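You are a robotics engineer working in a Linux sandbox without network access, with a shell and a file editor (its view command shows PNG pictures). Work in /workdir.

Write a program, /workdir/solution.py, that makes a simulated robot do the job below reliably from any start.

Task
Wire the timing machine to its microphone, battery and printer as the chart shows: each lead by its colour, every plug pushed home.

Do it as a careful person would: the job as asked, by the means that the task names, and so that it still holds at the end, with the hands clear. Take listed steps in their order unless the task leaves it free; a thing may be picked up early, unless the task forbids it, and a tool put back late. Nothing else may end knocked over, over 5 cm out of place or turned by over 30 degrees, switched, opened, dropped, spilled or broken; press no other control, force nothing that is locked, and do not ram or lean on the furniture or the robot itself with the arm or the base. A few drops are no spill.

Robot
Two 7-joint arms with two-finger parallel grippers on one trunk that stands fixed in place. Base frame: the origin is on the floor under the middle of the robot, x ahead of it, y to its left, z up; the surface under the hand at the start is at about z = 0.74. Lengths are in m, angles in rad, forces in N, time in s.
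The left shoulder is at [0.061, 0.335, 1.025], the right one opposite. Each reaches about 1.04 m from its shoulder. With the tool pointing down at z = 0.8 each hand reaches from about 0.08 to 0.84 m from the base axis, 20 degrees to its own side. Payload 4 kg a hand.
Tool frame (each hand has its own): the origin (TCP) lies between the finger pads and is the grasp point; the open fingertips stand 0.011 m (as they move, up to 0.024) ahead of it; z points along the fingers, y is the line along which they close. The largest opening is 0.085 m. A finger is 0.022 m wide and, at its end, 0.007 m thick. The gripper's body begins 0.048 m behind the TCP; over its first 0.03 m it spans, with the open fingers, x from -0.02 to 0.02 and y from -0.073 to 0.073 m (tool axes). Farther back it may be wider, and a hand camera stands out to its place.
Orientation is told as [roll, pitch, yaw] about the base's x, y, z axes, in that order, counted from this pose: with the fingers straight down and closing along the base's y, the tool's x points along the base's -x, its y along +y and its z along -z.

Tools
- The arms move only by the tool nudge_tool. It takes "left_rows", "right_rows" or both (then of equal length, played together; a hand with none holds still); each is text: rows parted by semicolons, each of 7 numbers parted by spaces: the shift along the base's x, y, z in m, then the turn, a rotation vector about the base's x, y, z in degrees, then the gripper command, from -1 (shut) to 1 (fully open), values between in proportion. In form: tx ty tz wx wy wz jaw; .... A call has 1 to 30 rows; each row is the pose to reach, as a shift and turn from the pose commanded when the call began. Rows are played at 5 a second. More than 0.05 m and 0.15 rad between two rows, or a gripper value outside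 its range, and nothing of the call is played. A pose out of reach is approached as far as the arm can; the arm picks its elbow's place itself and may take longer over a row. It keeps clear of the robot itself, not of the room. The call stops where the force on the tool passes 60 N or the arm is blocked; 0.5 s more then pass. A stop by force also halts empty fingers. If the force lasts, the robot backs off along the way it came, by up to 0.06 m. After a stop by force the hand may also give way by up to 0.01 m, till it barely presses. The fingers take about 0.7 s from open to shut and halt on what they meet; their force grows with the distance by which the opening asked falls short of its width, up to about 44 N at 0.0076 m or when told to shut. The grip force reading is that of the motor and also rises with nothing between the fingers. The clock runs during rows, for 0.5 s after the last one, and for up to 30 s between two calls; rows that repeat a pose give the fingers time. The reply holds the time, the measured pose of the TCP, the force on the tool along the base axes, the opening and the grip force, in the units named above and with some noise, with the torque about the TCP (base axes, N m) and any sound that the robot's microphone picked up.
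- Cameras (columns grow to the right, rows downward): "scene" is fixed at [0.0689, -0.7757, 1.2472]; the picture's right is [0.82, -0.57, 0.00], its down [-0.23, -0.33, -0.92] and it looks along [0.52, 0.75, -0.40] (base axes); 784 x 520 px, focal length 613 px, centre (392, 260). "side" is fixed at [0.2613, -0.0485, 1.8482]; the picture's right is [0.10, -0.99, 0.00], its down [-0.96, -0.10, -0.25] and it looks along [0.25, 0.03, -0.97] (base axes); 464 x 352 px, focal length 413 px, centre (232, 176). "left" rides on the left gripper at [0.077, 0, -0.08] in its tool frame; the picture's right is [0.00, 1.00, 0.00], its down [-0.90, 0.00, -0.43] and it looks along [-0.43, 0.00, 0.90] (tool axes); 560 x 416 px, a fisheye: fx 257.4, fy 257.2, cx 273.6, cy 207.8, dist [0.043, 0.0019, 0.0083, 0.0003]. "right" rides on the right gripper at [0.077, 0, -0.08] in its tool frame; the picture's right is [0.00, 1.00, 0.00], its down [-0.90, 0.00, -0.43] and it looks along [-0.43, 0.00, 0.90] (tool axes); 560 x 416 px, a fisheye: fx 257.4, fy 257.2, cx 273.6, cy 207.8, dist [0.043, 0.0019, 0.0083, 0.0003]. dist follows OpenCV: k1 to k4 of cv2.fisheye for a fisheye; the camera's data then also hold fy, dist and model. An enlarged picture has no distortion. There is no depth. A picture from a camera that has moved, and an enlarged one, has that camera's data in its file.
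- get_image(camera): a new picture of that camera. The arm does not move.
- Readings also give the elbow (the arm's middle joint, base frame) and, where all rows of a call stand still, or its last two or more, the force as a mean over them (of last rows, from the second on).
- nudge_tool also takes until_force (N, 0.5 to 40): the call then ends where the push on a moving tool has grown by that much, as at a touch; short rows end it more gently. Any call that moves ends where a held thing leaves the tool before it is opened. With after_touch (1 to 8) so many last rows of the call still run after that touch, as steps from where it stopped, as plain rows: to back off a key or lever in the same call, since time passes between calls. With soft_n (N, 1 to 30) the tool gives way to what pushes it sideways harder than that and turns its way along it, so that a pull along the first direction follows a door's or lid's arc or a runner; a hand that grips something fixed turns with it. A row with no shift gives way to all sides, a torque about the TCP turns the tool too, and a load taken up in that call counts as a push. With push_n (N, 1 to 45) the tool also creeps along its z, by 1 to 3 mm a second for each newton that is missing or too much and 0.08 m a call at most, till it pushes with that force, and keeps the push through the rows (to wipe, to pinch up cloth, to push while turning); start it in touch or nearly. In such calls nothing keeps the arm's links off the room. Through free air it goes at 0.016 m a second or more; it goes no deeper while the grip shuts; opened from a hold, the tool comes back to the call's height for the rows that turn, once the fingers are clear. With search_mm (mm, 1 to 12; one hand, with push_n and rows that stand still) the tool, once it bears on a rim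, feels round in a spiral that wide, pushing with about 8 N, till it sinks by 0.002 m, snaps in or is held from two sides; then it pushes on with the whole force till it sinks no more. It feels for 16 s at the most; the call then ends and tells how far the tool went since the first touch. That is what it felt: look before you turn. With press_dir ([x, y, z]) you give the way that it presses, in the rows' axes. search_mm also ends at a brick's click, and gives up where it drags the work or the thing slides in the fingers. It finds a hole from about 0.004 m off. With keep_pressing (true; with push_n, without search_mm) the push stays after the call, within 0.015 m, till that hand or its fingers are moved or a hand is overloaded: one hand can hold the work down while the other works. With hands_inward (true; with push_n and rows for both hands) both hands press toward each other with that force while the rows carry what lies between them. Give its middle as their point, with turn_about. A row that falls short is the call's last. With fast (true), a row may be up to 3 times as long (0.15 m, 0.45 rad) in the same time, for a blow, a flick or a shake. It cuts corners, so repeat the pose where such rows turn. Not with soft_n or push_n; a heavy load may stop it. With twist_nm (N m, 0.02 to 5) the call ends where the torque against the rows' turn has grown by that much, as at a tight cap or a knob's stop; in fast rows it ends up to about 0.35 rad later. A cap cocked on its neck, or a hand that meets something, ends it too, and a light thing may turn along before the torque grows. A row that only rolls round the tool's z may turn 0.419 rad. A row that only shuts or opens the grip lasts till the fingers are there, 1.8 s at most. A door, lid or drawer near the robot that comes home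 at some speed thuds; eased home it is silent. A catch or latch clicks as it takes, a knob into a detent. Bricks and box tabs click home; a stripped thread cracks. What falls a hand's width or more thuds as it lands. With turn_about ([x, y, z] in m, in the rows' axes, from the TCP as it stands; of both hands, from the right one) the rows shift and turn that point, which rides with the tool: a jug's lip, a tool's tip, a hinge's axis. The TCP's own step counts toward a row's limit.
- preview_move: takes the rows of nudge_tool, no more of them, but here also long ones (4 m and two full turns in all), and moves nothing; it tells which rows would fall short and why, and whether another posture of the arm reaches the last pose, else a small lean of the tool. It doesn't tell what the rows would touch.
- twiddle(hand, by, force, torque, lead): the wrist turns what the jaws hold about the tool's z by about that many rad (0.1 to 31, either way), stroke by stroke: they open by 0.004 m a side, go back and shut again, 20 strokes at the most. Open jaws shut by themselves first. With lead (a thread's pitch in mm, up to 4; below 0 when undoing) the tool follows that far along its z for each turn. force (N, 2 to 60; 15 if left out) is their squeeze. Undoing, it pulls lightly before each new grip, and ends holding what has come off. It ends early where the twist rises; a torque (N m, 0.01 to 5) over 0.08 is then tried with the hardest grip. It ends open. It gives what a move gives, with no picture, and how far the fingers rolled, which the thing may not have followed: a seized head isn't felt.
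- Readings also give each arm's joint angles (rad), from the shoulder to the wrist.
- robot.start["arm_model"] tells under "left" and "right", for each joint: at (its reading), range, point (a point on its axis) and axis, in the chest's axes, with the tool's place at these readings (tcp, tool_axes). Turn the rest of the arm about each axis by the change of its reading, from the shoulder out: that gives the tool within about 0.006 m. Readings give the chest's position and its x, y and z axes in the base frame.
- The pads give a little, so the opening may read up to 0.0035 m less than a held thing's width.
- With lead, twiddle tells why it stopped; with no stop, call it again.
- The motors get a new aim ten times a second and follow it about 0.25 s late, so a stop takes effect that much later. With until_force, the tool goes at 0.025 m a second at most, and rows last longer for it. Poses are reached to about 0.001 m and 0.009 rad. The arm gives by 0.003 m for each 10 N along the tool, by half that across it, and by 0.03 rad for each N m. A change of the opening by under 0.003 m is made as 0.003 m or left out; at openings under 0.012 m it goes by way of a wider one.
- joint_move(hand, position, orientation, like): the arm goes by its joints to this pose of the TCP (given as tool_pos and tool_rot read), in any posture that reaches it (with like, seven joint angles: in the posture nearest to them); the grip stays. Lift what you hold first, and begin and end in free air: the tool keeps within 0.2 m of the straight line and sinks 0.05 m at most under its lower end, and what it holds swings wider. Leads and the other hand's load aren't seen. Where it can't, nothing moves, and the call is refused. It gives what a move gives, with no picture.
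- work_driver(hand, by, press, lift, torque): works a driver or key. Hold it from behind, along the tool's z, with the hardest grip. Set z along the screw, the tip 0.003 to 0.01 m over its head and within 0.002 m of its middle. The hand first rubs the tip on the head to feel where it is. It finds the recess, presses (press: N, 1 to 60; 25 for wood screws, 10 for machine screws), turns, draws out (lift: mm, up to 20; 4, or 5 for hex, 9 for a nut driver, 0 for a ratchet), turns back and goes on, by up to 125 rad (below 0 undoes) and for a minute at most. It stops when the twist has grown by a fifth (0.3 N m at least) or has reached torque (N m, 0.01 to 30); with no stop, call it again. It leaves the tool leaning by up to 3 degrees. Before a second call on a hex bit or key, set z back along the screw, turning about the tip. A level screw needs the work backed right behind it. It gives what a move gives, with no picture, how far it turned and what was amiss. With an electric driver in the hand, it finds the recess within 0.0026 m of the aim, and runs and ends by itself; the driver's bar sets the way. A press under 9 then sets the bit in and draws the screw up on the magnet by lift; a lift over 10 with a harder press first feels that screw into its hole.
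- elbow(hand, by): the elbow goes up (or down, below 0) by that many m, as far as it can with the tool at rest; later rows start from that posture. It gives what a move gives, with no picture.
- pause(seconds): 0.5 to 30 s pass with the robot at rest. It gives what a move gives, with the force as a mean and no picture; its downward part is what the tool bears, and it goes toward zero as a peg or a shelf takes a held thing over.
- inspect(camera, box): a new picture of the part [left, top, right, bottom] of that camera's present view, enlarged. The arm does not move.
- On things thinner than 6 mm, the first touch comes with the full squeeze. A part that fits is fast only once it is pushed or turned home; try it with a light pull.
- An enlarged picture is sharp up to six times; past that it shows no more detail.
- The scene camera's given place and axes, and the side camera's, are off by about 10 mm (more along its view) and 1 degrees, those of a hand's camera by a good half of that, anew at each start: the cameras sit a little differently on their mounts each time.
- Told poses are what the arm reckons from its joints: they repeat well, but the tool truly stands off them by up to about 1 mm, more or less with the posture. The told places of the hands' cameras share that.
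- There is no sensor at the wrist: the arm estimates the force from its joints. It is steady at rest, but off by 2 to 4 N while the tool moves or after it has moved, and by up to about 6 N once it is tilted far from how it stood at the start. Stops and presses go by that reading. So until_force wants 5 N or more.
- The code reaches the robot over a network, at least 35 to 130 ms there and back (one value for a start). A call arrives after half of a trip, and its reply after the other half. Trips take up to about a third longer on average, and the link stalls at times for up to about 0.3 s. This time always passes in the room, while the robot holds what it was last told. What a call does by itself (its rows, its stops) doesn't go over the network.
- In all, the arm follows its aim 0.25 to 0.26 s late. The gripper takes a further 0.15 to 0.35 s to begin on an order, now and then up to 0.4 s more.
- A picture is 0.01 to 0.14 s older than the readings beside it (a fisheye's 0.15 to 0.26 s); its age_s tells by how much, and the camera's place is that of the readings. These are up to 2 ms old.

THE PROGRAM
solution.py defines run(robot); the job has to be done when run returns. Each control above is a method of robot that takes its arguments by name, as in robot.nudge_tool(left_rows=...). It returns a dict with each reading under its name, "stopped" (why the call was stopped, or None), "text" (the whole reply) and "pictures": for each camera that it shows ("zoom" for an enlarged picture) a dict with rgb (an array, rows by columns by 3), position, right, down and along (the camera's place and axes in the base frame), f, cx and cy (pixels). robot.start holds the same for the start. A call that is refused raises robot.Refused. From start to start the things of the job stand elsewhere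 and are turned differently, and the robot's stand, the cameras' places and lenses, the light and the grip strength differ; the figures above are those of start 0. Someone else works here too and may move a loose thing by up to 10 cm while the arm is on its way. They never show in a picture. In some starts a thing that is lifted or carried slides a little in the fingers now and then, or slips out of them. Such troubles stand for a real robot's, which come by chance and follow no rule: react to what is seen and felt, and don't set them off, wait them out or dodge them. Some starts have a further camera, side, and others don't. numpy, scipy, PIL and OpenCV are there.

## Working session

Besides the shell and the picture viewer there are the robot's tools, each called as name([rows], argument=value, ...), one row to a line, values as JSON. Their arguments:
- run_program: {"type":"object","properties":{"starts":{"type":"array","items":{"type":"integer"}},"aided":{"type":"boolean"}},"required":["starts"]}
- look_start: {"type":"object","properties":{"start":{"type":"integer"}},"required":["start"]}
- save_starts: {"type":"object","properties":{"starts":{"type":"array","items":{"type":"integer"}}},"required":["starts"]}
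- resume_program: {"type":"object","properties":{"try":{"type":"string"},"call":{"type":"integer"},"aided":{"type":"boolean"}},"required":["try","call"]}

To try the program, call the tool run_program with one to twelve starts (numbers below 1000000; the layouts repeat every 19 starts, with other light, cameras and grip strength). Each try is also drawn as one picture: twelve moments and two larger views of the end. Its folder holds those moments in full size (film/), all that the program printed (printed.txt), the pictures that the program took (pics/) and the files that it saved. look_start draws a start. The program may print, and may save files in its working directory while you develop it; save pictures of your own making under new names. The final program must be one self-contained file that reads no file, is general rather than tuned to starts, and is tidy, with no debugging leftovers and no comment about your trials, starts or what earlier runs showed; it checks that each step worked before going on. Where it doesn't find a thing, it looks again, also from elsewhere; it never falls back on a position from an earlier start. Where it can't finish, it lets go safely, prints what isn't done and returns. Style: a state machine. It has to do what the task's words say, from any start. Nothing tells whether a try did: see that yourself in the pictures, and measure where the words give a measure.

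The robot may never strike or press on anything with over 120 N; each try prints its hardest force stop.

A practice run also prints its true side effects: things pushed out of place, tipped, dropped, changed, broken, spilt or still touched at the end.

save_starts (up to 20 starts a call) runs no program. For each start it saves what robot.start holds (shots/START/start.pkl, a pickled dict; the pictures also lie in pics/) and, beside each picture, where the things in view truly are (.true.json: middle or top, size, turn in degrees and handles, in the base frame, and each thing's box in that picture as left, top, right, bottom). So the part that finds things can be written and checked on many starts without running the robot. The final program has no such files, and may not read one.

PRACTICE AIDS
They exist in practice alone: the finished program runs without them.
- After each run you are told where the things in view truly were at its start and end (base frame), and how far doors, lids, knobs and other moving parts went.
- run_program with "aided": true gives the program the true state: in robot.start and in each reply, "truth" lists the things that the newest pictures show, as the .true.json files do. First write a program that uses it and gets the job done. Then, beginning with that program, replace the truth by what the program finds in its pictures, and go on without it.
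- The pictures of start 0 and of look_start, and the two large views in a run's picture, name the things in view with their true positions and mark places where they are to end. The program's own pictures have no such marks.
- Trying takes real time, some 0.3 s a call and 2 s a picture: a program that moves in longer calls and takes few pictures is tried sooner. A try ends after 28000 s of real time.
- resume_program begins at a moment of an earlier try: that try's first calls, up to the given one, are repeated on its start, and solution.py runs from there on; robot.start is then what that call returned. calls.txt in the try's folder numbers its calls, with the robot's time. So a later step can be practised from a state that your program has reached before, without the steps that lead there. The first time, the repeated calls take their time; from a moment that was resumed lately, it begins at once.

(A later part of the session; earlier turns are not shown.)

```bash
cd /workdir && cat src/f_job.py
```

```text
# ---------------------------------------------------------------- the job

CARRY_LIFT, TUG_LENGTH = 0.070, 0.08
PLATE_WIDTH = 0.072
BRACING_FORCE, BRACING_SLANT = 42, np.radians(21)
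MOST_PUSH, MOST_STRAIN, WIGGLE = 40, 0.028, 0.02
HOME_GAP = 0.0008
# Where the tip is tried in turn: millimetres to the left of the hole's middle and above it.
PECKS = [(0, 0), (0, 1.2), (0, -1.2), (1.2, 0), (-1.2, 0), (0, 2.4), (0, -2.4)]
MOST_TRIES, MOST_PRESSES, MOST_SHIFTS, MOST_FAULTS, MOST_STEPS = 12, 4, 3, 4, 700


class State(Enum):
    PREPARE = auto()
    MAKE_ROOM = auto()
    SCAN = auto()
    CHOOSE = auto()
    INSPECT = auto()
    GRASP = auto()
    CARRY = auto()
    BRACE = auto()
    AIM = auto()
    ENTER = auto()
    DRAW_BACK = auto()
    DRIVE = auto()
    RELEASE = auto()
    VERIFY = auto()
    REGRIP = auto()
    PUT_DOWN = auto()
    FREE = auto()
    TUG = auto()
    LET_GO = auto()
    CHECK = auto()
    FINISH = auto()
    DONE = auto()


class Hold:
    """How a plug sits in a hand, told as its pose away from where the grip is meant to have it."""

    def __init__(self, hand, lead, tilt):
        self.hand, self.lead, self.off = hand, lead, np.zeros(5)
        self.tcp, self.axes = lead.grip(self.off, tilt)

    @property
    def plug(self):
        """The plug's pose now."""
        turn = self.hand.axes @ self.axes.T
        x, y, z = turn @ turned(*self.off[3:])[:, 0]
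        return np.array([*(self.hand.tcp + turn @ (self.off[:3] - self.tcp)), np.arctan2(y, x), np.arcsin(z)])

    def tool_for(self, plug, roll=0.0):
        """The tool pose that brings the plug to a pose."""
        turn = turned(*plug[3:], roll) @ turned(*self.off[3:]).T
        return plug[:3] + turn @ (self.tcp - self.off[:3]), turn @ self.axes

    def is_shut_on_plug(self):
        return abs(self.hand.read("finger_gap") - self.lead.grip_width) < 0.0015

    def measure(self, view):
        """See how the plug sits. Returns whether it is there and sits well enough to be plugged in."""
        view = View(view.picture, self.tcp, self.axes, self.hand.mount)
        leeway = np.array([0.003, 0.002, 0.003, 0.003, 0.2])
        self.off, share = max((self.lead.fit(view, start, leeway, held=True)
                               for start in (self.off + [by, 0, 0, 0, 0] for by in (0.0, 0.004, -0.004))),
                              key=lambda fit: round(fit[1], 1))
        dbg('held', self.hand.read('finger_gap'), self.off[:3] * 1000, np.degrees(self.off[3:]), share, fit=(view, self.lead, self.off, True))  #DBG
        return self.is_shut_on_plug() and share > 0.55 and abs(self.off[4]) < 0.2 and abs(self.off[0]) < 0.009


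class Wiring:
    """The state machine. Each state does one step, checks it, and names the next."""

    def __init__(self, robot):
        self.robot, self.bench = robot, Bench(robot)
        self.tries = {(lead, end): 0 for lead in self.bench.leads for end in (0, 1)}
        self.presses, self.fumbles = dict(self.tries), dict(self.tries)
        self.home, self.clicked = set(), set()
        self.scans = self.shifts = self.faults = 0
        self.lead = self.end = self.hand = self.stance = self.plug = self.plan = None
        self.hold = self.target = self.unloaded = self.microphone_home = None
        self.braced, self.has_choice = False, False
        self.pecks, self.failed_holds = [], []
        self.problem = None

    def run(self):
        state, steps = State.PREPARE, 0
        while state is not State.DONE:
            steps += 1
            if steps > MOST_STEPS:
                self.problem = "too many steps"
            if self.problem and state is State.CHOOSE:
                state = State.FINISH
            dbg('==', state.name, self.lead and self.lead.colour, self.end, self.hand and self.hand.name, tag=state.name + ' ' + (self.lead.colour if self.lead else ''))  #DBG
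            try:
                state = getattr(self, state.name.lower())()
            except (self.robot.Refused, Snag, ValueError, IndexError, cv2.error) as error:
                dbg('Error', _tb.format_exc())  #DBG
                state = self.after_fault(state, error)
        if self.problem:
            print(f"Stopped: {self.problem}.")
        left = [f"{lead.colour} lead at {' '.join(lead.sockets[end])}"
                for lead, end in self.tries if (lead, end) not in self.home]
        print("Not done: " + "; ".join(left) + "." if left else "All ten plugs are home.")

    def after_fault(self, state, error):
        """The state that follows one which broke off."""
        self.faults += 1
        if self.faults >= MOST_FAULTS or state in (State.PREPARE, State.LET_GO):
            self.problem = f"the step {state.name} broke off ({error})"
        return {State.CARRY: State.PUT_DOWN, State.AIM: State.PUT_DOWN, State.DRIVE: State.RELEASE,
                State.LET_GO: State.FINISH, State.FINISH: State.DONE}.get(state, State.LET_GO)

    @property
    def device(self):
        return self.bench.devices[self.lead.sockets[self.end][0]]

    @property
    def key(self):
        return self.lead, self.end

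    def prepare(self):
        """Find the devices and learn where the cameras sit."""
        bench = self.bench
        for hand in bench.hands:
            hand.park()
        if not bench.find_devices(list(bench.devices)):
            self.problem = "a device was not found"
            return State.FINISH
        for hand in sorted(bench.hands, key=lambda hand: hand.parked):
            if not (bench.calibrate(hand) or bench.find_devices([MACHINE]) and bench.calibrate(hand)):
                self.problem = f"the {hand.name} camera could not be calibrated"
                return State.FINISH
            for name in (MICROPHONE,) if hand.side > 0 else ("battery", "printer"):
                if not bench.locate(hand, bench.devices[name]):
                    self.problem = f"the {name} could not be located"
                    return State.FINISH
        self.microphone_home = bench.devices[MICROPHONE].pose
        return State.CHOOSE

    def make_room(self):
        """Lift the microphone by the ends of its plate and set it a little aside, so that the hands get to it."""
        bench, device = self.bench, self.bench.devices[MICROPHONE]
        hand = self.hand = bench.hands[0]
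        self.shifts += 1
        goal = bench.roomy_pose(device, self.microphone_home) if bench.locate(hand, device) else None
        dbg('goal', device.pose, goal)  #DBG
        if goal is None:
            return State.CHOOSE
        grips = [[(device.point(0.0, 0.102, pose) + 0.056 * heading(pose[2]) - 0.008 * axes[:, 2], axes)
                  for pose in (device.pose, goal) for axes in [tool_axes(pose[2], tilt)]]
                 for tilt in np.radians([5, 15, 25])]
        grip, there = max(grips, key=lambda poses: min(hand.slack(*poses) / 4,
                                                       bench.clearance(poses[0], 0.082, device)))
        hand.travel(*raised(grip, 0.035), opening=0.082)
        if self.descend(*grip):
            unloaded = hand.force
            hand.go(opening=PLATE_WIDTH - 0.009)
            dbg('plate', hand.read('finger_gap'), hand.force)  #DBG
            if abs(hand.read("finger_gap") - PLATE_WIDTH) < 0.004:
                for _ in range(4):
                    if hand.tcp[2] < grip[0][2] + 0.003 and (unloaded - hand.force)[2] < 15:
                        hand.shift(0.005 * UP, step=0.002)
                        dbg('lifting', (hand.tcp - grip[0]) * 1000, hand.read('tool_rot'), hand.force, hand.read('finger_gap'))  #DBG
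                for height in (0.005, 0.002, -0.004):
                    hand.go(*raised(there, height), step=0.003, pace=0.03)
                    dbg('moved', (hand.tcp - there[0]) * 1000, hand.read('tool_rot'), hand.force, hand.read('moment'), hand.read('finger_gap'))  #DBG
                hand.ease(unloaded)
                device.pose = goal
            hand.go(opening=0.082)
        bench.locate(hand, device)
        return State.CHOOSE

    def unseen(self):
        """The leads with a loose plug whose place is not known."""
        bench = self.bench
        return [lead for lead in bench.leads if len(bench.loose[lead]) < len(bench.open_ends(lead))
                and any(self.tries[lead, end] < MOST_TRIES for end in bench.open_ends(lead))]

    def scan(self):
        """Look down on the table, from ever more places, until every loose plug has been seen."""
        bench = self.bench
        self.scans += 1
        fronts = np.array([device.pose[:2] for device in bench.devices.values()])
        outside = fronts[[0, -1]] + [[0.0, 0.14], [0.0, -0.14]]
        rounds = [fronts - [0.15, 0.0], np.vstack([outside - [0.13, 0.0], fronts - [0.26, 0.0]]),
                  np.vstack([fronts, outside]) - [0.03, 0.05]]
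        for places in rounds:
            places = list(places)
            while places and self.unseen():
                wanted = [bench.seat(lead, end)[1] for lead in self.unseen() for end in bench.open_ends(lead)]
                working = [hand.tcp[1] for hand in bench.hands if not hand.parked] or [0.0]
                places.sort(key=lambda p: min(abs(p[1] - y) for y in wanted) + 0.5 * abs(p[1] - working[0]))
                place = places.pop(0)
                hand = bench.hand_for(place[1])
                bench.look_down(hand, place, 0.33)
                bench.survey(hand, place, 0.19)
        return State.CHOOSE

    def choose(self):
        """Pick the next plug and its socket."""
        bench = self.bench
        if self.shifts < MOST_SHIFTS and not bench.is_handy(bench.devices[MICROPHONE], 0.006):
            return State.MAKE_ROOM
        options = []
        for lead in bench.leads:
            plugs, ends = sorted(bench.loose[lead], key=lambda plug: -plug.pose[1]), bench.open_ends(lead)
            if len(plugs) == 1:
                ends = [min(ends, key=lambda end: abs(bench.seat(lead, end)[1] - plugs[0].pose[1]))]
            for plug, end in zip(plugs, ends):
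                if self.tries[lead, end] < MOST_TRIES:
                    options.append((self.effort(lead, end, plug), lead, end, plug))
        if self.unseen() and self.scans < (1 if options else 3):
            return State.SCAN
        if not options:
            hidden = [lead for lead in self.unseen() if bench.plugged[lead] or bench.loose[lead]]
            if not hidden:
                return State.CHECK
            self.lead, self.plug, self.scans = hidden[0], None, 1
            self.end = min(bench.open_ends(self.lead), key=lambda end: self.tries[self.lead, end])
            self.tries[self.key] += 3
            return State.TUG
        dbg([(round(o[0], 1), o[1].colour, o[2]) for o in options])  #DBG
        _, self.lead, self.end, plug = min(options, key=lambda option: option[0])
        self.plug, self.has_choice = plug.pose, plug.free and len(options) > 1
        self.tries[self.key] += 1
        self.scans = 0
        ways = self.ways(*self.key, self.plug)
        self.hand = ways[0].hand if ways else bench.hand_for(self.plug[1])
        return State.INSPECT

    def effort(self, lead, end, plug):
        """How much speaks against doing this plug next."""
        bench = self.bench
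        ways = self.ways(lead, end, plug.pose)
        effort = 3.0 * self.tries[lead, end] + 10.0 * (not plug.free) + 4.0 * (not ways)
        effort += 0.5 * bool(ways and ways[0].hand.parked) - 3.0 * len(bench.plugged[lead])
        for other in bench.loose[lead]:
            if other is not plug:
                spread = (bench.seat(lead, end)[1] - other.pose[1]) * (1 if end == 0 else -1)
                effort += 100.0 * max(0.07 - spread, 0.0)
        ends = [backed(bench.seat(lead, end), by)[:2] for end, by in ((0, 0.03), (0, 0.22), (1, 0.22), (1, 0.03))]
        t = np.linspace(0, 1, 30)[:, None]
        arc = (1 - t) ** 3 * ends[0] + 3 * t * (1 - t) ** 2 * ends[1] + 3 * t * t * (1 - t) * ends[2] + t ** 3 * ends[3]
        for other in bench.leads:
            effort += 2.5 * bool(other.colour in plug.under and bench.open_ends(other))
            for sighting in bench.loose[other] if other is not lead else ():
                effort += 1.5 * (np.linalg.norm(arc - middle_of(sighting.pose)[:2], axis=1).min() < 0.03)
        return effort

    def ways(self, lead, end, plug, spare=0.0):
        """The stances in which a plug can go straight from the table to its socket, the best first."""
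        ways = []
        for stance in self.bench.stances(lead, end):
            grip = lead.grip(plug, stance.tilt)
            slack = stance.hand.slack(grip, raised(grip, CARRY_LIFT))
            if slack > spare and self.bench.is_open(grip, lead.opening):
                ways.append((stance.cost - 20 * min(slack, 0.04), stance))
        return [stance for _, stance in sorted(ways, key=lambda way: way[0])]

    def inspect(self):
        """Measure the socket, then the plug from straight above, and see whether it can be taken."""
        bench, hand, lead = self.bench, self.hand, self.lead
        if self.ways(*self.key, self.plug) and not bench.locate(hand, self.device):
            return State.CHOOSE
        middle = middle_of(self.plug)
        bench.look_down(hand, middle, 0.28)
        self.plan = bench.survey(hand, middle + [0.01, 0.0, 0.0], 0.16)
        near = [plug for plug in bench.loose[lead] if np.linalg.norm(middle_of(plug.pose) - middle) < 0.03]
        if not near:
            if lead not in self.unseen():
                return State.CHOOSE
            # A plug whose colour does not tell in this view may still be known by its whole outline.
            near = [Sighting(self.plug, 0.0, False)]
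            bench.loose[lead] += near
            dbg('BY OUTLINE')  #DBG
        view = hand.look([middle_of(near[0].pose) + [i * 0.045, j * 0.045, 0] for i in (-1, 1) for j in (-1, 1)])
        self.plug, share = lead.fit(view, near[0].pose, np.array([0.003, 0.003, 0.0002, 0.2, 0.002]))
        free = share > 0.5 and self.plan.is_free(lead, self.plug) and self.fumbles[self.key] < 2
        dbg('overhead', self.plug, share, free, fit=(view, lead, self.plug, False))  #DBG
        if share < (0.3 if near[0].score else 0.8):
            self.forget(near[0].pose)
            return State.CHOOSE
        near[0].pose, near[0].free = self.plug, free
        if self.has_choice and not free:
            return State.CHOOSE
        ways = self.ways(*self.key, self.plug) if free else []
        for self.stance in ways:
            grip = lead.grip(self.plug, self.stance.tilt)
            route = [grip, raised(grip, CARRY_LIFT), *bench.approach(*self.key, self.stance.tilt, self.stance.roll)]
            if self.stance.hand is hand and hand.reaches(*route):
                dbg('stance', hand.name, np.degrees([self.stance.tilt, self.stance.roll]), len(self.stance.braces))  #DBG
                return State.GRASP
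        return State.CHOOSE if ways and all(way.hand is not hand for way in ways) else State.FREE

    def grasp(self):
< truncated lines 299-394 >
...3)
        if not (helper.is_at(above(tcp), axes, 0.006) and helper.feel(tcp + 0.007 * UP, axes, limit=9)):
            return False
        helper.go(tcp - 0.008 * UP, axes, step=0.002, until_force=8)
        dbg('touch', (helper.tcp - tcp) * 1000)  #DBG
        slant = -np.cos(BRACING_SLANT) * UP - np.sin(BRACING_SLANT) * heading(self.device.pose[2])
        return abs(helper.tcp[2] - tcp[2]) < 0.005 and helper.press(slant, BRACING_FORCE)

    def aim(self):
        """See plug and socket in one picture."""
        self.target = self.bench.seat(*self.key)
        view = self.look_at_plug(self.hold.plug, *placed(0.012 * np.vstack([np.eye(3), -np.eye(3)]), self.target))
        socket = self.device.socket_in(view, self.lead.sockets[self.end][1])
        dbg('socket', None if socket is None else (socket - self.target[:3]) * 1000, self.device.score)  #DBG
        if not self.hold.measure(view) or socket is None and self.tries[self.key] < 3:
            return State.PUT_DOWN
        self.target[:3] = self.target[:3] if socket is None else socket
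        self.pecks = list(PECKS)
        return State.ENTER

    def depth(self):
        """How far the tip is past the device's front."""
        return (self.hold.plug - self.target)[:3] @ heading(self.target[3]) + self.lead.tip_length

    def enter(self):
        """Bring the tip into the hole, trying round about if it meets the rim."""
        if not self.pecks:
            return State.PUT_DOWN
        hand, frame, peck = self.hand, turned(self.target[3]), self.pecks.pop(0)

        def at(depth):
            shoulder = frame @ [depth - self.lead.tip_length, *np.divide(peck, 1000)]
            return self.hold.tool_for(self.target + [*shoulder, 0.0, 0.0], self.stance.roll)

        for gap in (0.006, 0.003) if any(peck) else (0.013, 0.007, 0.003):
            hand.go(*at(-gap), step=0.004)
        self.unloaded, hand.snapped = hand.force, False
        dbg('  before', (self.hold.plug - self.target)[:3] @ frame * 1000 + [self.lead.tip_length * 1000, 0, 0], np.degrees(self.hold.plug - self.target)[3:])  #DBG
        hand.go(*at(max(0.0075, 0.4 * self.lead.tip_length)), step=0.0012, rest=3, until_force=12 if self.braced else 8)
        dbg('entry', peck, (self.hold.plug - self.target)[:3] @ frame * 1000 + [self.lead.tip_length * 1000, 0, 0], (self.unloaded - hand.force) @ frame, bool(hand.readings['stopped']))  #DBG
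        return State.DRIVE if self.depth() > 0.0012 else State.DRAW_BACK

    def draw_back(self):
        """Take a tip that did not go in off the device's front."""
        self.hand.ease(self.unloaded)
        self.hand.shift(-(self.depth() + 0.010) * heading(self.target[3]), step=0.003)
        self.bench.note_plugged(*self.key, False)
        return State.ENTER

    def drive(self):
        """Push the plug on in short steps, straight and without side load, until it snaps in and bears on its seat."""
        hand, lead, frame = self.hand, self.lead, turned(self.target[3])
        start, ahead, straight = hand.tcp, frame[:, 0], self.hold.tool_for(self.target, self.stance.roll)[1]
        enough, stalls, stiff = MOST_PUSH, 0, False
        sent = 2 * GIVE * (self.unloaded - hand.force) @ ahead
        for step in range(26):
            push = (self.unloaded - hand.force) @ ahead
            aside = GIVE * (hand.force - self.unloaded) - (hand.tcp - start)
            dbg('  drive', (self.hold.plug - self.target)[:3] @ turned(self.target[3]) * 1000, (self.unloaded - hand.force) @ turned(self.target[3]), Rotation.from_matrix(hand.axes @ straight.T).as_rotvec() @ frame * 1000, hand.snapped, bool(hand.readings['stopped']))  #DBG
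            if hand.snapped:
                enough = min(enough, max(push, 14) + 7)
            else:
                stiff |= push > 20
            strained = push > enough or sent - (hand.tcp - start) @ ahead > MOST_STRAIN
            stalls = stalls + 1 if strained else 0
            if stalls > (4 if stiff else 1) or self.depth() > lead.tip_length + 0.004:
                break
            advance = 0.0 if strained else 0.004
            sent += advance
            wiggle = Rotation.from_rotvec(WIGGLE * stiff * frame @ np.roll(heading(step * np.pi / 2), 1)).as_matrix()
            goal = hand.tcp + aside + (advance - aside @ ahead) * ahead
            if hand.go(goal, wiggle @ straight, step=0.002, rest=3)["stopped"]:
                break
        if hand.snapped:
            self.clicked.add(self.key)
        return State.RELEASE if hand.snapped or self.depth() > 0.5 * lead.tip_length else State.DRAW_BACK

    def release(self):
        """Take the load off, let go of plug and device, and draw away."""
        hand = self.hand
        ahead, _, up = turned(self.target[3], 0.0, self.stance.roll).T
        hand.ease(self.unloaded - 3 * ahead)
        dbg('unloaded', (self.unloaded - hand.force) @ turned(self.target[3]))  #DBG
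        hand.go(opening=self.lead.opening + 0.002)
        self.bench.take(hand).shift(0.03 * up - 0.006 * ahead, step=0.01, rest=0)
        hand.shift(0.03 * UP - 0.02 * ahead, rest=0)
        self.bench.note_plugged(*self.key, True)
        return State.VERIFY

    def verify(self):
        """Look at how the plug sits in its socket."""
        hand = self.bench.hand_for(self.device.pose[1])
        if not self.bench.locate(hand, self.device):
            return State.CHOOSE
        return State.REGRIP if self.needs_press(hand) else State.CHOOSE

    def needs_press(self, hand):
        """Note whether the plug is home, part way in or gone. Returns whether it is to be pressed again."""
        key, seat = self.key, self.bench.seat(*self.key)
        self.plug = self.bench.examine(hand, *key)
        self.home.discard(key)
        if self.plug is None:
            self.bench.note_plugged(*key, False)
            self.clicked.discard(key)
        elif key in self.clicked or self.presses[key]:
            if (seat - self.plug)[:3] @ heading(seat[3]) < HOME_GAP * (2 if self.presses[key] else 1):
                self.home.add(key)
        return self.plug is not None and key not in self.home and self.presses[key] < MOST_PRESSES

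    def regrip(self):
        """Take a plug that is part way in by its body again, and set it straight."""
        bench, lead = self.bench, self.lead
        stances = bench.stances(*self.key)
        self.presses[self.key] += 1
        if not stances:
            return State.CHOOSE
        self.stance = stances[(self.presses[self.key] - 1) % len(stances)]
        hand = self.hand = bench.take(self.stance.hand)
        self.target, tilt, roll = bench.seat(*self.key), self.stance.tilt, self.stance.roll
        tcp, axes = lead.grip(self.plug, tilt, roll, 0.04)
        hand.travel(tcp - 0.02 * heading(self.target[3]), axes, opening=lead.opening)
        if not self.close_in(roll):
            hand.go(tcp - 0.02 * heading(self.target[3]), step=0.01)
            return State.VERIFY
        hand.snapped, self.pecks = False, []
        plug = self.hold.plug
        gap = self.lead.tip_length - self.depth()
        self.target[:3] = plug[:3] + gap * turned(*plug[3:])[:, 0]
        hand.go(*self.hold.tool_for(backed(self.target, gap), roll))
        return State.BRACE

    def put_down(self):
        """Lay the held plug on the table, to take it afresh."""
        hand, lead = self.bench.take(self.hand), self.lead
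        plug = backed(self.hold.plug * [1, 1, 1, 1, 0], 0.02)
        while not self.bench.is_open(lead.grip(np.array([*plug[:2], TABLE, *plug[3:]]), self.stance.tilt), 0.1):
            plug = backed(plug, 0.01)
        hand.feel(*lead.grip(plug, self.stance.tilt))
        plug = np.array([*self.hold.plug[:2], TABLE + lead.thickness / 2, plug[3], 0.0])
        hand.go(*lead.grip(plug, self.stance.tilt, above=0.001), step=0.005, until_force=7)
        hand.go(opening=lead.opening)
        self.bench.loose[lead].append(Sighting(plug, 1.0, True))
        return State.CHOOSE

    def free(self):
        """Move a plug that is hemmed in or out of reach to a clear place, by its body or by its cable."""
        lead, plug = self.lead, self.plug
        holds = [(point, yaw, CABLE_OPENING) for point, yaw in self.plan.holds_on(lead, plug)[:20]
                 if np.linalg.norm(point - plug[:3]) < 0.10]
        if self.plan.is_free(lead, plug) and self.fumbles[self.key] < 2:
            holds.insert(0, (middle_of(plug), plug[3], lead.opening))
        self.fumbles[self.key] = 0
        goal = self.clear_place()
        dbg('free', plug, goal, len(holds))  #DBG
        for point, yaw, opening in holds:
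            if self.relay(point, yaw, opening, 0.045 if self.plan.is_covered(lead, plug) else 0.005, goal):
                return State.CHOOSE
        return State.TUG

    def tug(self):
        """Follow the cable from either end to where it can be taken, and draw a hidden or trapped plug out by it."""
        bench, lead = self.bench, self.lead
        trapped = [] if self.plug is None else [self.plug]
        others = [bench.seat(lead, end) for end in bench.plugged[lead]]
        others += [plug.pose for plug in bench.loose[lead] if not any(overlap(plug.pose, own) for own in trapped)]
        middle = np.mean(2 * trapped + others, 0)[:3] - [0.15, 0.0, 0.0]
        self.hand = bench.hand_for(middle[1])
        bench.look_down(self.hand, middle - [0.03, 0.0, 0.0], 0.33)
        plan = bench.survey(self.hand, middle, 0.22)
        holds = [hold for plug in trapped for hold in plan.holds_on(lead, plug)]
        holds += [(point, yaw + np.pi) for plug in others for point, yaw in plan.holds_on(lead, plug, 0.14)[::-1]]
        dbg('tug', len(holds))  #DBG
        for point, yaw in holds[1::3]:
            if self.relay(point, yaw, CABLE_OPENING, TUG_LENGTH):
                return State.CHOOSE
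        self.failed_holds.clear()
        return State.CHOOSE

    def clear_place(self):
        """The best pose nearby to lay the plug at: with room round it, in easy reach and towards its socket."""
        plan, lead, plug = self.plan, self.lead, self.plug
        moving = plan.colours[lead.colour] & (np.linalg.norm(plan.points - middle_of(plug), axis=-1) < 0.09)
        moving |= cv2.dilate(plan.behind([placed(lead.tip, plug)]).astype(np.uint8), np.ones((7, 7))) > 0
        vacant = plan.table & plan.seen & ~(plan.leads & ~moving)
        room = cv2.distanceTransform(vacant.astype(np.uint8), cv2.DIST_L2, 5)
        yaw = plug[3] + np.clip(np.clip(plug[3], -0.3, 0.3) - plug[3], -1.4, 1.4)
        spots = plan.points[::8, ::8].reshape(-1, 3)
        clear = np.min([plan.at(room, spots + s * heading(yaw)) * plan.CELL + spare
                        for s, spare in ((lead.tip_length, 0.012), (0.0, 0.0), (-0.014, 0.0), (-0.028, 0.0),
                                         (-0.045, 0.012))], 0)
        seat = backed(self.bench.seat(*self.key), 0.08)
        moved = np.linalg.norm(spots - plug[:3], axis=1)
        costs = moved + 0.6 * np.linalg.norm(spots - seat[:3], axis=1) - 10 * np.minimum(clear, 0.032) + (moved < 0.015)
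        goals = [np.array([*spots[i, :2], TABLE + lead.thickness / 2, yaw, 0.0]) for i in np.argsort(costs)[:250]]
        return next((goal for goal in goals if self.ways(*self.key, goal, 0.015)), goals[0])

    def relay_route(self, point, yaw, opening, draw, goal):
        """A hand and its poses for taking hold at a point, drawing back, crossing over to a goal and laying down."""
        bench = self.bench
        for hand, flip, tilt in product((self.hand, bench.other(self.hand)), (0.0, np.pi), np.radians([0, 20, -12])):
            axes = tool_axes(yaw + flip, tilt)
            tcp = np.array([*(point - 0.024 * axes[:, 2])[:2], TABLE + fingertip_reach(tilt)[1] + 0.0008])
            poses = [(tcp, axes), (tcp - draw * heading(yaw) + 0.008 * UP, axes)]
            if goal is not None:
                turn = turned(goal[3] - self.plug[3])
                there = np.array([*(goal[:3] + turn @ (tcp - self.plug[:3]))[:2], tcp[2]]), turn @ axes
                poses += [raised(there, 0.06), there]
            if hand.slack(*poses) > 0 and all(bench.is_open(pose, opening) for pose in poses):
                bench.take(hand).rise()
                if hand.reaches(*poses):
                    dbg('free by', hand.name, point, yaw, flip, opening, tilt)  #DBG
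                    self.hand = hand
                    return poses
        return []

    def relay(self, point, yaw, opening, draw, goal=None):
        """Take the lead at a point, draw it back along the cable, then to a goal. Returns whether that was tried."""
        if any(np.linalg.norm(point - other) < 0.025 for other in self.failed_holds):
            return False
        poses = self.relay_route(point, yaw, opening, draw, goal)
        if not poses:
            return False
        self.failed_holds.append(point)
        hand, (grip, drawn, *onward) = self.hand, poses
        hand.travel(*raised(grip, 0.045), opening=opening)
        if not self.descend(*grip):
            self.fumbles[self.key] += 1
            return True
        hand.go(opening=0.0)
        dbg('relay gap', hand.read('finger_gap'))  #DBG
        moved = hand.feel(*drawn)
        if moved and onward:
            moved = hand.feel(np.array([*hand.tcp[:2], onward[0][0][2]])) and self.convey(*onward[0])
        hand.go(np.array([*hand.tcp[:2], grip[0][2] + 0.001]), step=0.005, until_force=7)
        hand.go(opening=opening + 0.002)
        if moved:
            self.failed_holds.clear()
        if self.plug is not None:
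            self.forget(self.plug)
            if moved:
                self.bench.loose[self.lead].append(Sighting(goal if onward else backed(self.plug, draw), 1.0, True))
        return True

    def let_go(self):
        """Stop pressing, open the fingers where they are and take the hands away."""
        for hand in self.bench.hands:
            hand.relax()
        if self.hand is not None:
            self.hand.go(opening=min(self.hand.read("finger_gap") + 0.010, FULL_OPENING))
        for hand in sorted(self.bench.hands, key=lambda hand: hand is self.hand):
            hand.park()
        return State.CHOOSE

    def check(self):
        """Look at every socket once more; a plug that is no longer home is done again."""
        bench = self.bench
        count = len(self.home)
        for name, device in bench.devices.items():
            hand = bench.hand_for(device.pose[1])
            ends = [(lead, end) for lead in bench.leads for end in bench.plugged[lead] if lead.sockets[end][0] == name]
            if ends and bench.locate(hand, device):
                for self.lead, self.end in ends:
                    if self.needs_press(hand):
                        return State.REGRIP
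        self.scans = 0
        return State.CHOOSE if len(self.home) < count else State.FINISH

    def finish(self):
        """Take the hands clear."""
        for hand in self.bench.hands:
            hand.park()
        return State.DONE
```

```bash
cd /workdir && cat src/d_hand.py
```

```text
# ---------------------------------------------------------------- the hands

FULL_OPENING = 0.085
CLEAR_HEIGHT = TABLE + 0.19
UPPER_ARM, FOREARM, WRIST_TO_TOOL = 0.42, 0.314, 0.31
GIVE = 0.0004
ELBOW_OUT = [-0.6, 0.9, -1.45, 1.7, 1.2, 1.4, 1.9]


def hand_outline(opening):
    """Points on the outside of the gripper, its camera and the wrist, in tool axes."""
    slices = [(0.024, 0.011, opening / 2 + 0.007), (0.008, 0.012, opening / 2 + 0.015),
              (-0.010, 0.014, opening / 2 + 0.018), (-0.027, 0.016, opening / 2 + 0.032),
              (-0.046, 0.016, opening / 3 + 0.047), (-0.064, 0.016, opening / 8 + 0.063),
              (-0.080, 0.016, opening / 8 + 0.061)]
    points = [(i * x, j * y, z) for z, x, y in slices for i in (-1, 1) for j in (-1, -0.5, 0, 0.5, 1)]
    points += [(x * np.cos(a), y * np.sin(a), z) for a in np.radians(np.arange(0, 360, 30))
               for z, x, y in [(z, 0.038, 0.043) for z in (-0.075, -0.10, -0.125)]
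               + [(z, 0.047, 0.047) for z in (-0.15, -0.19, -0.23, -0.27, -0.31)]]
    points += [CAMERA_PLACE + 0.022 * np.array([i, j, k]) for i in (-1, 1) for j in (-1, 1) for k in (-1, 1)]
    return np.array(points)


def hand_distance(points, tcp, axes):
    """How far points are from a hand that holds a plug, taken as rounded bars: fingers, knuckles, wrist, camera."""
    local = (points - tcp) @ axes
    bars = [((0, 0, -0.04), (0, 0, 0.008), 0.026), ((0, -0.046, -0.055), (0, 0.046, -0.055), 0.029),
            ((0, 0, -0.31), (0, 0, -0.11), 0.048), (CAMERA_PLACE, CAMERA_PLACE, 0.035)]
    return np.min([np.linalg.norm(local - np.clip(local, low, high), axis=-1) - radius
                   for low, high, radius in bars], 0)


class Snag(Exception):
    """A hand does not come free."""


class Hand:
    """One arm with its gripper and camera."""

    def __init__(self, robot, name, readings):
        self.robot, self.name, self.readings = robot, name, readings
        self.side = 1 if name == "left" else -1
        self.shoulder = np.array([0.061, 0.335 * self.side, 1.025])
        self.berth = np.array([0.44, 0.48 * self.side, TABLE + 0.33])
        self.lens = robot.start["pictures"][name]
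        self.opening = FULL_OPENING
        self.mount, self.lift = np.zeros(6), 0.0
        self.mat_tint = None
        self.parked = False
        self.snapped = False
        self.pressing = None

    def note(self, reply):
        self.readings.clear()
        self.readings.update(reply)

    def read(self, key):
        return np.array(self.readings[f"{self.name}_{key}"])

    @property
    def tcp(self):
        return self.read("tool_pos") - self.lift * UP

    @property
    def axes(self):
        return Rotation.from_euler("xyz", self.read("tool_rot")).as_matrix() @ FINGERS_DOWN

    @property
    def force(self):
        steady = f"{self.name}_mean force" in self.readings and not self.readings["stopped"]
        return self.read("mean force" if steady else "contact_force")

    def slack(self, *poses):
        """How much room the arm has at the worst of these poses, before it is fully folded, stretched or twisted."""
        tcp, axes = (np.array(part) for part in zip(*poses))
        span = tcp - WRIST_TO_TOOL * axes[..., 2] - self.shoulder
        length = np.linalg.norm(span, axis=-1, keepdims=True)
        along = span / length
        left = np.cross(UP, along) / np.linalg.norm(along[..., :2], axis=-1, keepdims=True)
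        elbow = 0.766 * self.side * left + 0.643 * np.cross(along, left)
        bend = np.arccos(np.clip((length ** 2 + FOREARM ** 2 - UPPER_ARM ** 2) / (2 * length * FOREARM), -1, 1))
        forearm = np.cos(bend) * along - np.sin(bend) * elbow
        twist = np.arctan2(-self.side * (forearm * axes[..., 1]).sum(-1), (forearm * axes[..., 0]).sum(-1))
        return np.min([length[..., 0] - 0.25, 0.715 - length[..., 0], 0.1 * (2.1 - abs(wrap(twist - 1.0)))], (0, 1))

    def row(self, shift, turn):
        return " ".join(f"{value:.5f}" for value in (*shift, *np.degrees(turn), 2 * self.opening / FULL_OPENING - 1))

    def go(self, tcp=None, axes=None, opening=None, step=0.045, pace=0.12, rest=2, **options):
        """Move straight to a pose, in rows of one step and one pace of turning at most. Returns the last reply."""
        shift = np.zeros(3) if tcp is None else tcp - self.tcp
        turn = np.zeros(3) if axes is None else Rotation.from_matrix(axes @ self.axes.T).as_rotvec()
        self.opening = self.opening if opening is None else opening
        count = max(np.linalg.norm(shift) / step, np.linalg.norm(turn) / pace, 1)
        calls = int(np.ceil(count / 25))
        count = int(np.ceil(count / calls))
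        for call in range(calls):
            shares = [i / count for i in range(1, count + 1)] + [1.0] * (rest if call == calls - 1 else 0)
            rows = ";".join(self.row(shift * share / calls, turn * share / calls) for share in shares)
            reply = self.robot.nudge_tool(**{f"{self.name}_rows": rows}, **options)
            self.note(reply)
            self.parked = False
            self.snapped |= "snap" in str(reply.get("heard"))
            if reply["stopped"]:
                break
        return reply

    def shift(self, by, **options):
        return self.go(self.tcp + by, **options)

    def feel(self, tcp, axes=None, step=0.012, limit=7):
        """Move to a pose unless something keeps holding the hand back. Returns whether it got there."""
        for attempt in range(4):
            start = self.tcp
            if not self.go(tcp, axes, step=step, until_force=limit)["stopped"]:
                return True
            dbg('FELT', self.name, self.tcp, tcp, self.force)  #DBG
            if attempt and np.linalg.norm(self.tcp - start) < 0.02:
                break
        return False

    def press(self, direction, force):
        """Lean on what the hand touches, and keep doing so. Returns whether it does, without slipping."""
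        start, self.pressing = self.tcp, direction.tolist()
        # A stretched arm counts as blocked if the push builds up fully within the call, so the rest comes after it.
        for rest in (3, 2, 1):
            if not self.go(rest=rest, push_n=force, press_dir=self.pressing, keep_pressing=True)["stopped"]:
                break
            dbg('  BLOCKED', rest)  #DBG
        self.note(self.robot.pause(seconds=1.0))
        dbg('  press', self.name, self.read('contact_force'), (self.tcp - start) * 1000)  #DBG
        return -self.read("contact_force") @ direction > 0.45 * force and np.linalg.norm(self.tcp - start) < 0.008

    def relax(self):
        """Stop leaning."""
        if self.pressing:
            start = self.tcp  #DBG
            self.go(rest=7, push_n=4, press_dir=self.pressing)
            dbg('  relax', self.name, self.read('contact_force'), (self.tcp - start) * 1000)  #DBG
            self.pressing = None

    def ease(self, unloaded):
        """Give way to what the hand holds, until the force on it reads about as it did without a load."""
        axes = self.axes
        for _ in range(4):
            if np.linalg.norm(self.force - unloaded) > 5:
                self.go(self.tcp + GIVE * (self.force - unloaded), axes, step=0.005, rest=3)

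    def is_at(self, tcp, axes, within=0.003):
        turn = Rotation.from_matrix(axes @ self.axes.T).magnitude()
        return np.linalg.norm(tcp - self.tcp) < within and turn < 10 * within

    def rise(self):
        """Take the empty fingers straight up. If a cable holds them back, give it slack and room to slide off."""
        if self.tcp[2] > CLEAR_HEIGHT - 0.01:
            return
        top, axes = np.array([*self.tcp[:2], CLEAR_HEIGHT]), self.axes
        if not self.opening:
            self.go(top, rest=0)
            return
        for turn in (0.0, 0.7, -0.7, 1.4, -1.4, 0.0):
            if not self.go(top, step=0.015, rest=0, until_force=6)["stopped"]:
                self.go(opening=FULL_OPENING, rest=0)
                return
            dbg('SNAG', self.name, self.tcp, self.force)  #DBG
            if self.tcp[2] > TABLE + 0.08:
                self.go(self.tcp - 0.025 * UP, turned(turn) @ axes, FULL_OPENING, until_force=10)
        raise Snag(f"the {self.name} hand is held back")

    def travel(self, tcp, axes, **options):
        """Go to a pose by way of the height that clears every device."""
        self.rise()
        if tcp[2] < CLEAR_HEIGHT - 0.01:
            self.go(np.array([*tcp[:2], CLEAR_HEIGHT]), axes, rest=0, **options)
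        self.go(tcp, axes, **options)

    def reaches(self, *poses):
        """Whether the arm can go from where it stands through these poses."""
        rows = ";".join(self.row(tcp - self.tcp, Rotation.from_matrix(axes @ self.axes.T).as_rotvec())
                        for tcp, axes in poses)
        try:
            return "fall short" not in self.robot.preview_move(**{f"{self.name}_rows": rows})["text"]
        except self.robot.Refused:
            return False

    def park(self):
        """Stand aside, high up, with the elbow out so that the wrist has room to turn."""
        if self.parked:
            return
        self.relax()
        self.rise()
        self.go(self.berth, tool_axes(0.0), rest=0)
        try:
            self.note(self.robot.joint_move(hand=self.name, position=self.berth.tolist(),
                                            orientation=[0.0, 0.0, 0.0], like=ELBOW_OUT))
        except self.robot.Refused:
            pass
        self.parked = True

    def below(self, eye, axes):
        """The tool position that puts the camera at a point."""
        return eye - axes @ (CAMERA_PLACE + self.mount[:3] @ CAMERA_AXES)

    def look(self, points):
        """An enlarged picture of the part of the camera's view that holds these points."""
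        pixels = View(self.lens, self.tcp, self.axes, self.mount).project(points)
        size = np.array(self.lens["rgb"].shape[1::-1])
        low = np.clip(pixels.min(0), 0, size - 41)
        high = np.clip(pixels.max(0), low + 40, size - 1)
        reply = self.robot.inspect(camera=self.name, box=[int(value) for value in (*low, *high)])
        return View(reply["pictures"]["zoom"], self.tcp, self.axes, self.mount)

    def calibrate(self, device, sightings):
        """Fit the camera's mount and a device's pose to several views of it. Returns the misfit left."""
        def cost(p):
            misfits = [device.misfit(view.remount(p[:6]), seen, p[6:]) for view, seen in sightings]
            return np.concatenate([*misfits, p[:6] / np.repeat([0.004, 0.006], 3), p[9:] / 0.0005])

        scale = [0.001] * 3 + [0.004] * 3 + [0.001, 0.001, 0.01, 0.001]
        fit = least_squares(cost, [*self.mount, *device.pose], loss="soft_l1", x_scale=scale)
        self.mount, device.pose = fit.x[:6], fit.x[6:]
        return np.median(abs(fit.fun))
```

```bash
cd /workdir && sed -n 295,400p src/f_job.py
```

```text
                return State.GRASP
        return State.CHOOSE if ways and all(way.hand is not hand for way in ways) else State.FREE

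    def grasp(self):
        """Take the plug from the table by its body."""
        self.hand.travel(*self.lead.grip(self.plug, self.stance.tilt, above=0.05), opening=self.lead.opening)
        if not self.close_in(0.0):
            self.fumbles[self.key] += 1
            return State.CHOOSE
        self.forget(self.plug)
        return State.CARRY

    def close_in(self, roll):
        """Look once more from just above the plug, and close on its body. Returns whether it is well held."""
        hand, lead, tilt = self.hand, self.lead, self.stance.tilt
        hand.go(*lead.grip(self.plug, tilt, roll, 0.025), step=0.01)
        view = self.look_at_plug(self.plug)
        plug, share = lead.fit(view, self.plug, np.array([0.002, 0.003, 0.002, 0.1, 0.1]), (0.004, 0.002, 0.0007))
        dbg('near', (plug - self.plug)[:3] @ turned(plug[3]) * 1000, np.degrees(plug - self.plug)[3:], share, fit=(view, lead, plug, False))  #DBG
        plug[2] = max(plug[2], TABLE + lead.thickness / 2)
        if share < 0.55 or not self.descend(*lead.grip(plug, tilt, roll), turned(plug[3], 0.0, roll)[:, 2]):
            return False
        self.unloaded = hand.force
        hand.go(opening=0.0)
        self.hold = Hold(hand, lead, tilt)
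        if self.hold.measure(self.look_at_plug(self.hold.plug)):
            return True
        hand.go(opening=lead.opening + 0.004)
        return False

    def look_at_plug(self, plug, *more):
        corners = [(s, t, z) for s in (-0.042, 0.012) for t in (-0.016, 0.016) for z in (-0.006, 0.006)]
        return self.hand.look([*placed(np.array(corners), plug), *more])

    def descend(self, tcp, axes, up=UP):
        """Lower the open fingers to a pose. Returns whether they got there without meeting anything."""
        hand = self.hand
        hand.go(tcp + (hand.tcp - tcp) @ up * up, axes)
        hand.go(tcp + 0.006 * up, axes, step=0.004, until_force=9)
        if (hand.tcp - tcp) @ up < 0.008:
            hand.go(tcp, axes, step=0.0015, until_force=7)
        dbg('descend', (hand.tcp - tcp) * 1000, hand.force)  #DBG
        return (hand.tcp - tcp) @ up < 0.0015

    def forget(self, plug):
        """Drop the sighting of a plug."""
        self.bench.loose[self.lead] = [old for old in self.bench.loose[self.lead] if not overlap(old.pose, plug)]

    def convey(self, tcp, axes):
        """Carry a load level to a pose, drawing back first if a device is in the way. Returns whether it is there."""
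        hand = self.hand
        start = hand.tcp
        for back in (0.0, 0.02, 0.04, 0.07, 0.10):
            x = min(start[0], tcp[0]) - back
            corners = [start, np.array([x, *start[1:]]), np.array([x, *tcp[1:]]), tcp] if back else [start, tcp]
            path = [a + share * (b - a) for a, b in zip(corners, corners[1:]) for share in np.linspace(0, 1, 8)]
            room = [min(self.bench.clearance((point, turn), 0.06) for turn in (hand.axes, axes)) for point in path]
            if min(room) > min(0.025, room[0] - 0.002, room[-1] - 0.002):
                break
        return all(hand.feel(corner, axes if corner[1] == tcp[1] else hand.axes) for corner in corners[1:])

    def sighting_pose(self):
        """The tool pose with the plug before its socket, so placed that the camera sees past it."""
        seat, stance = self.bench.seat(*self.key), self.stance
        before = backed(seat, self.lead.tip_length + SIGHTING_GAP)
        aside = -0.36 * (self.hold.off[1] - self.hand.mount[0])
        before[:3] += turned(seat[3], 0.0, stance.roll) @ [0.0, aside, 0.006 - 0.021 * stance.tilt]
        return self.hold.tool_for(before, stance.roll)

    def carry(self):
        """Lift the plug and bring it in front of its socket."""
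        hand, (tcp, axes) = self.hand, self.sighting_pose()
        over = tcp + (CARRY_LIFT + 0.01 - SOCKET_HEIGHT) * UP
        there = (hand.feel(np.array([*hand.tcp[:2], over[2]])) and self.hold.is_shut_on_plug()
                 and self.convey(over, axes) and hand.feel(tcp, axes))
        dbg('carried', there, hand.read('finger_gap'), (hand.tcp - tcp) * 1000, hand.force)  #DBG
        if not self.hold.is_shut_on_plug():
            hand.go(opening=self.lead.opening)
            return State.CHOOSE
        return State.BRACE if there and hand.is_at(tcp, axes, 0.004) else State.PUT_DOWN

    def brace(self):
        """Hold the device down with the other hand, if that can get there."""
        helper, failed = self.bench.other(self.hand), set()
        self.braced = False
        for place, axes in self.stance.braces:
            tcp = touching(self.device, place, axes)
            if place not in failed and helper.reaches((above(tcp), axes), (tcp, axes)):
                self.braced = self.hold_down(helper, tcp, axes)
                dbg('brace', self.braced, np.array(place), axes[:, 2], axes[:, 0])  #DBG
                if self.braced:
                    break
                helper.park()
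                failed.add(place)
        dbg('braced' if self.braced else 'NOT BRACED')  #DBG
        return State.DRIVE if self.end in self.bench.plugged[self.lead] else State.AIM

    def hold_down(self, helper, tcp, axes):
        """Set the shut fingertips on the device's top, press, and draw against the push to come."""
        helper.go(above(tcp), axes, opening=0.0, step=0.03)
        if not (helper.is_at(above(tcp), axes, 0.006) and helper.feel(tcp + 0.007 * UP, axes, limit=9)):
            return False
        helper.go(tcp - 0.008 * UP, axes, step=0.002, until_force=8)
        dbg('touch', (helper.tcp - tcp) * 1000)  #DBG
        slant = -np.cos(BRACING_SLANT) * UP - np.sin(BRACING_SLANT) * heading(self.device.pose[2])
        return abs(helper.tcp[2] - tcp[2]) < 0.005 and helper.press(slant, BRACING_FORCE)
```

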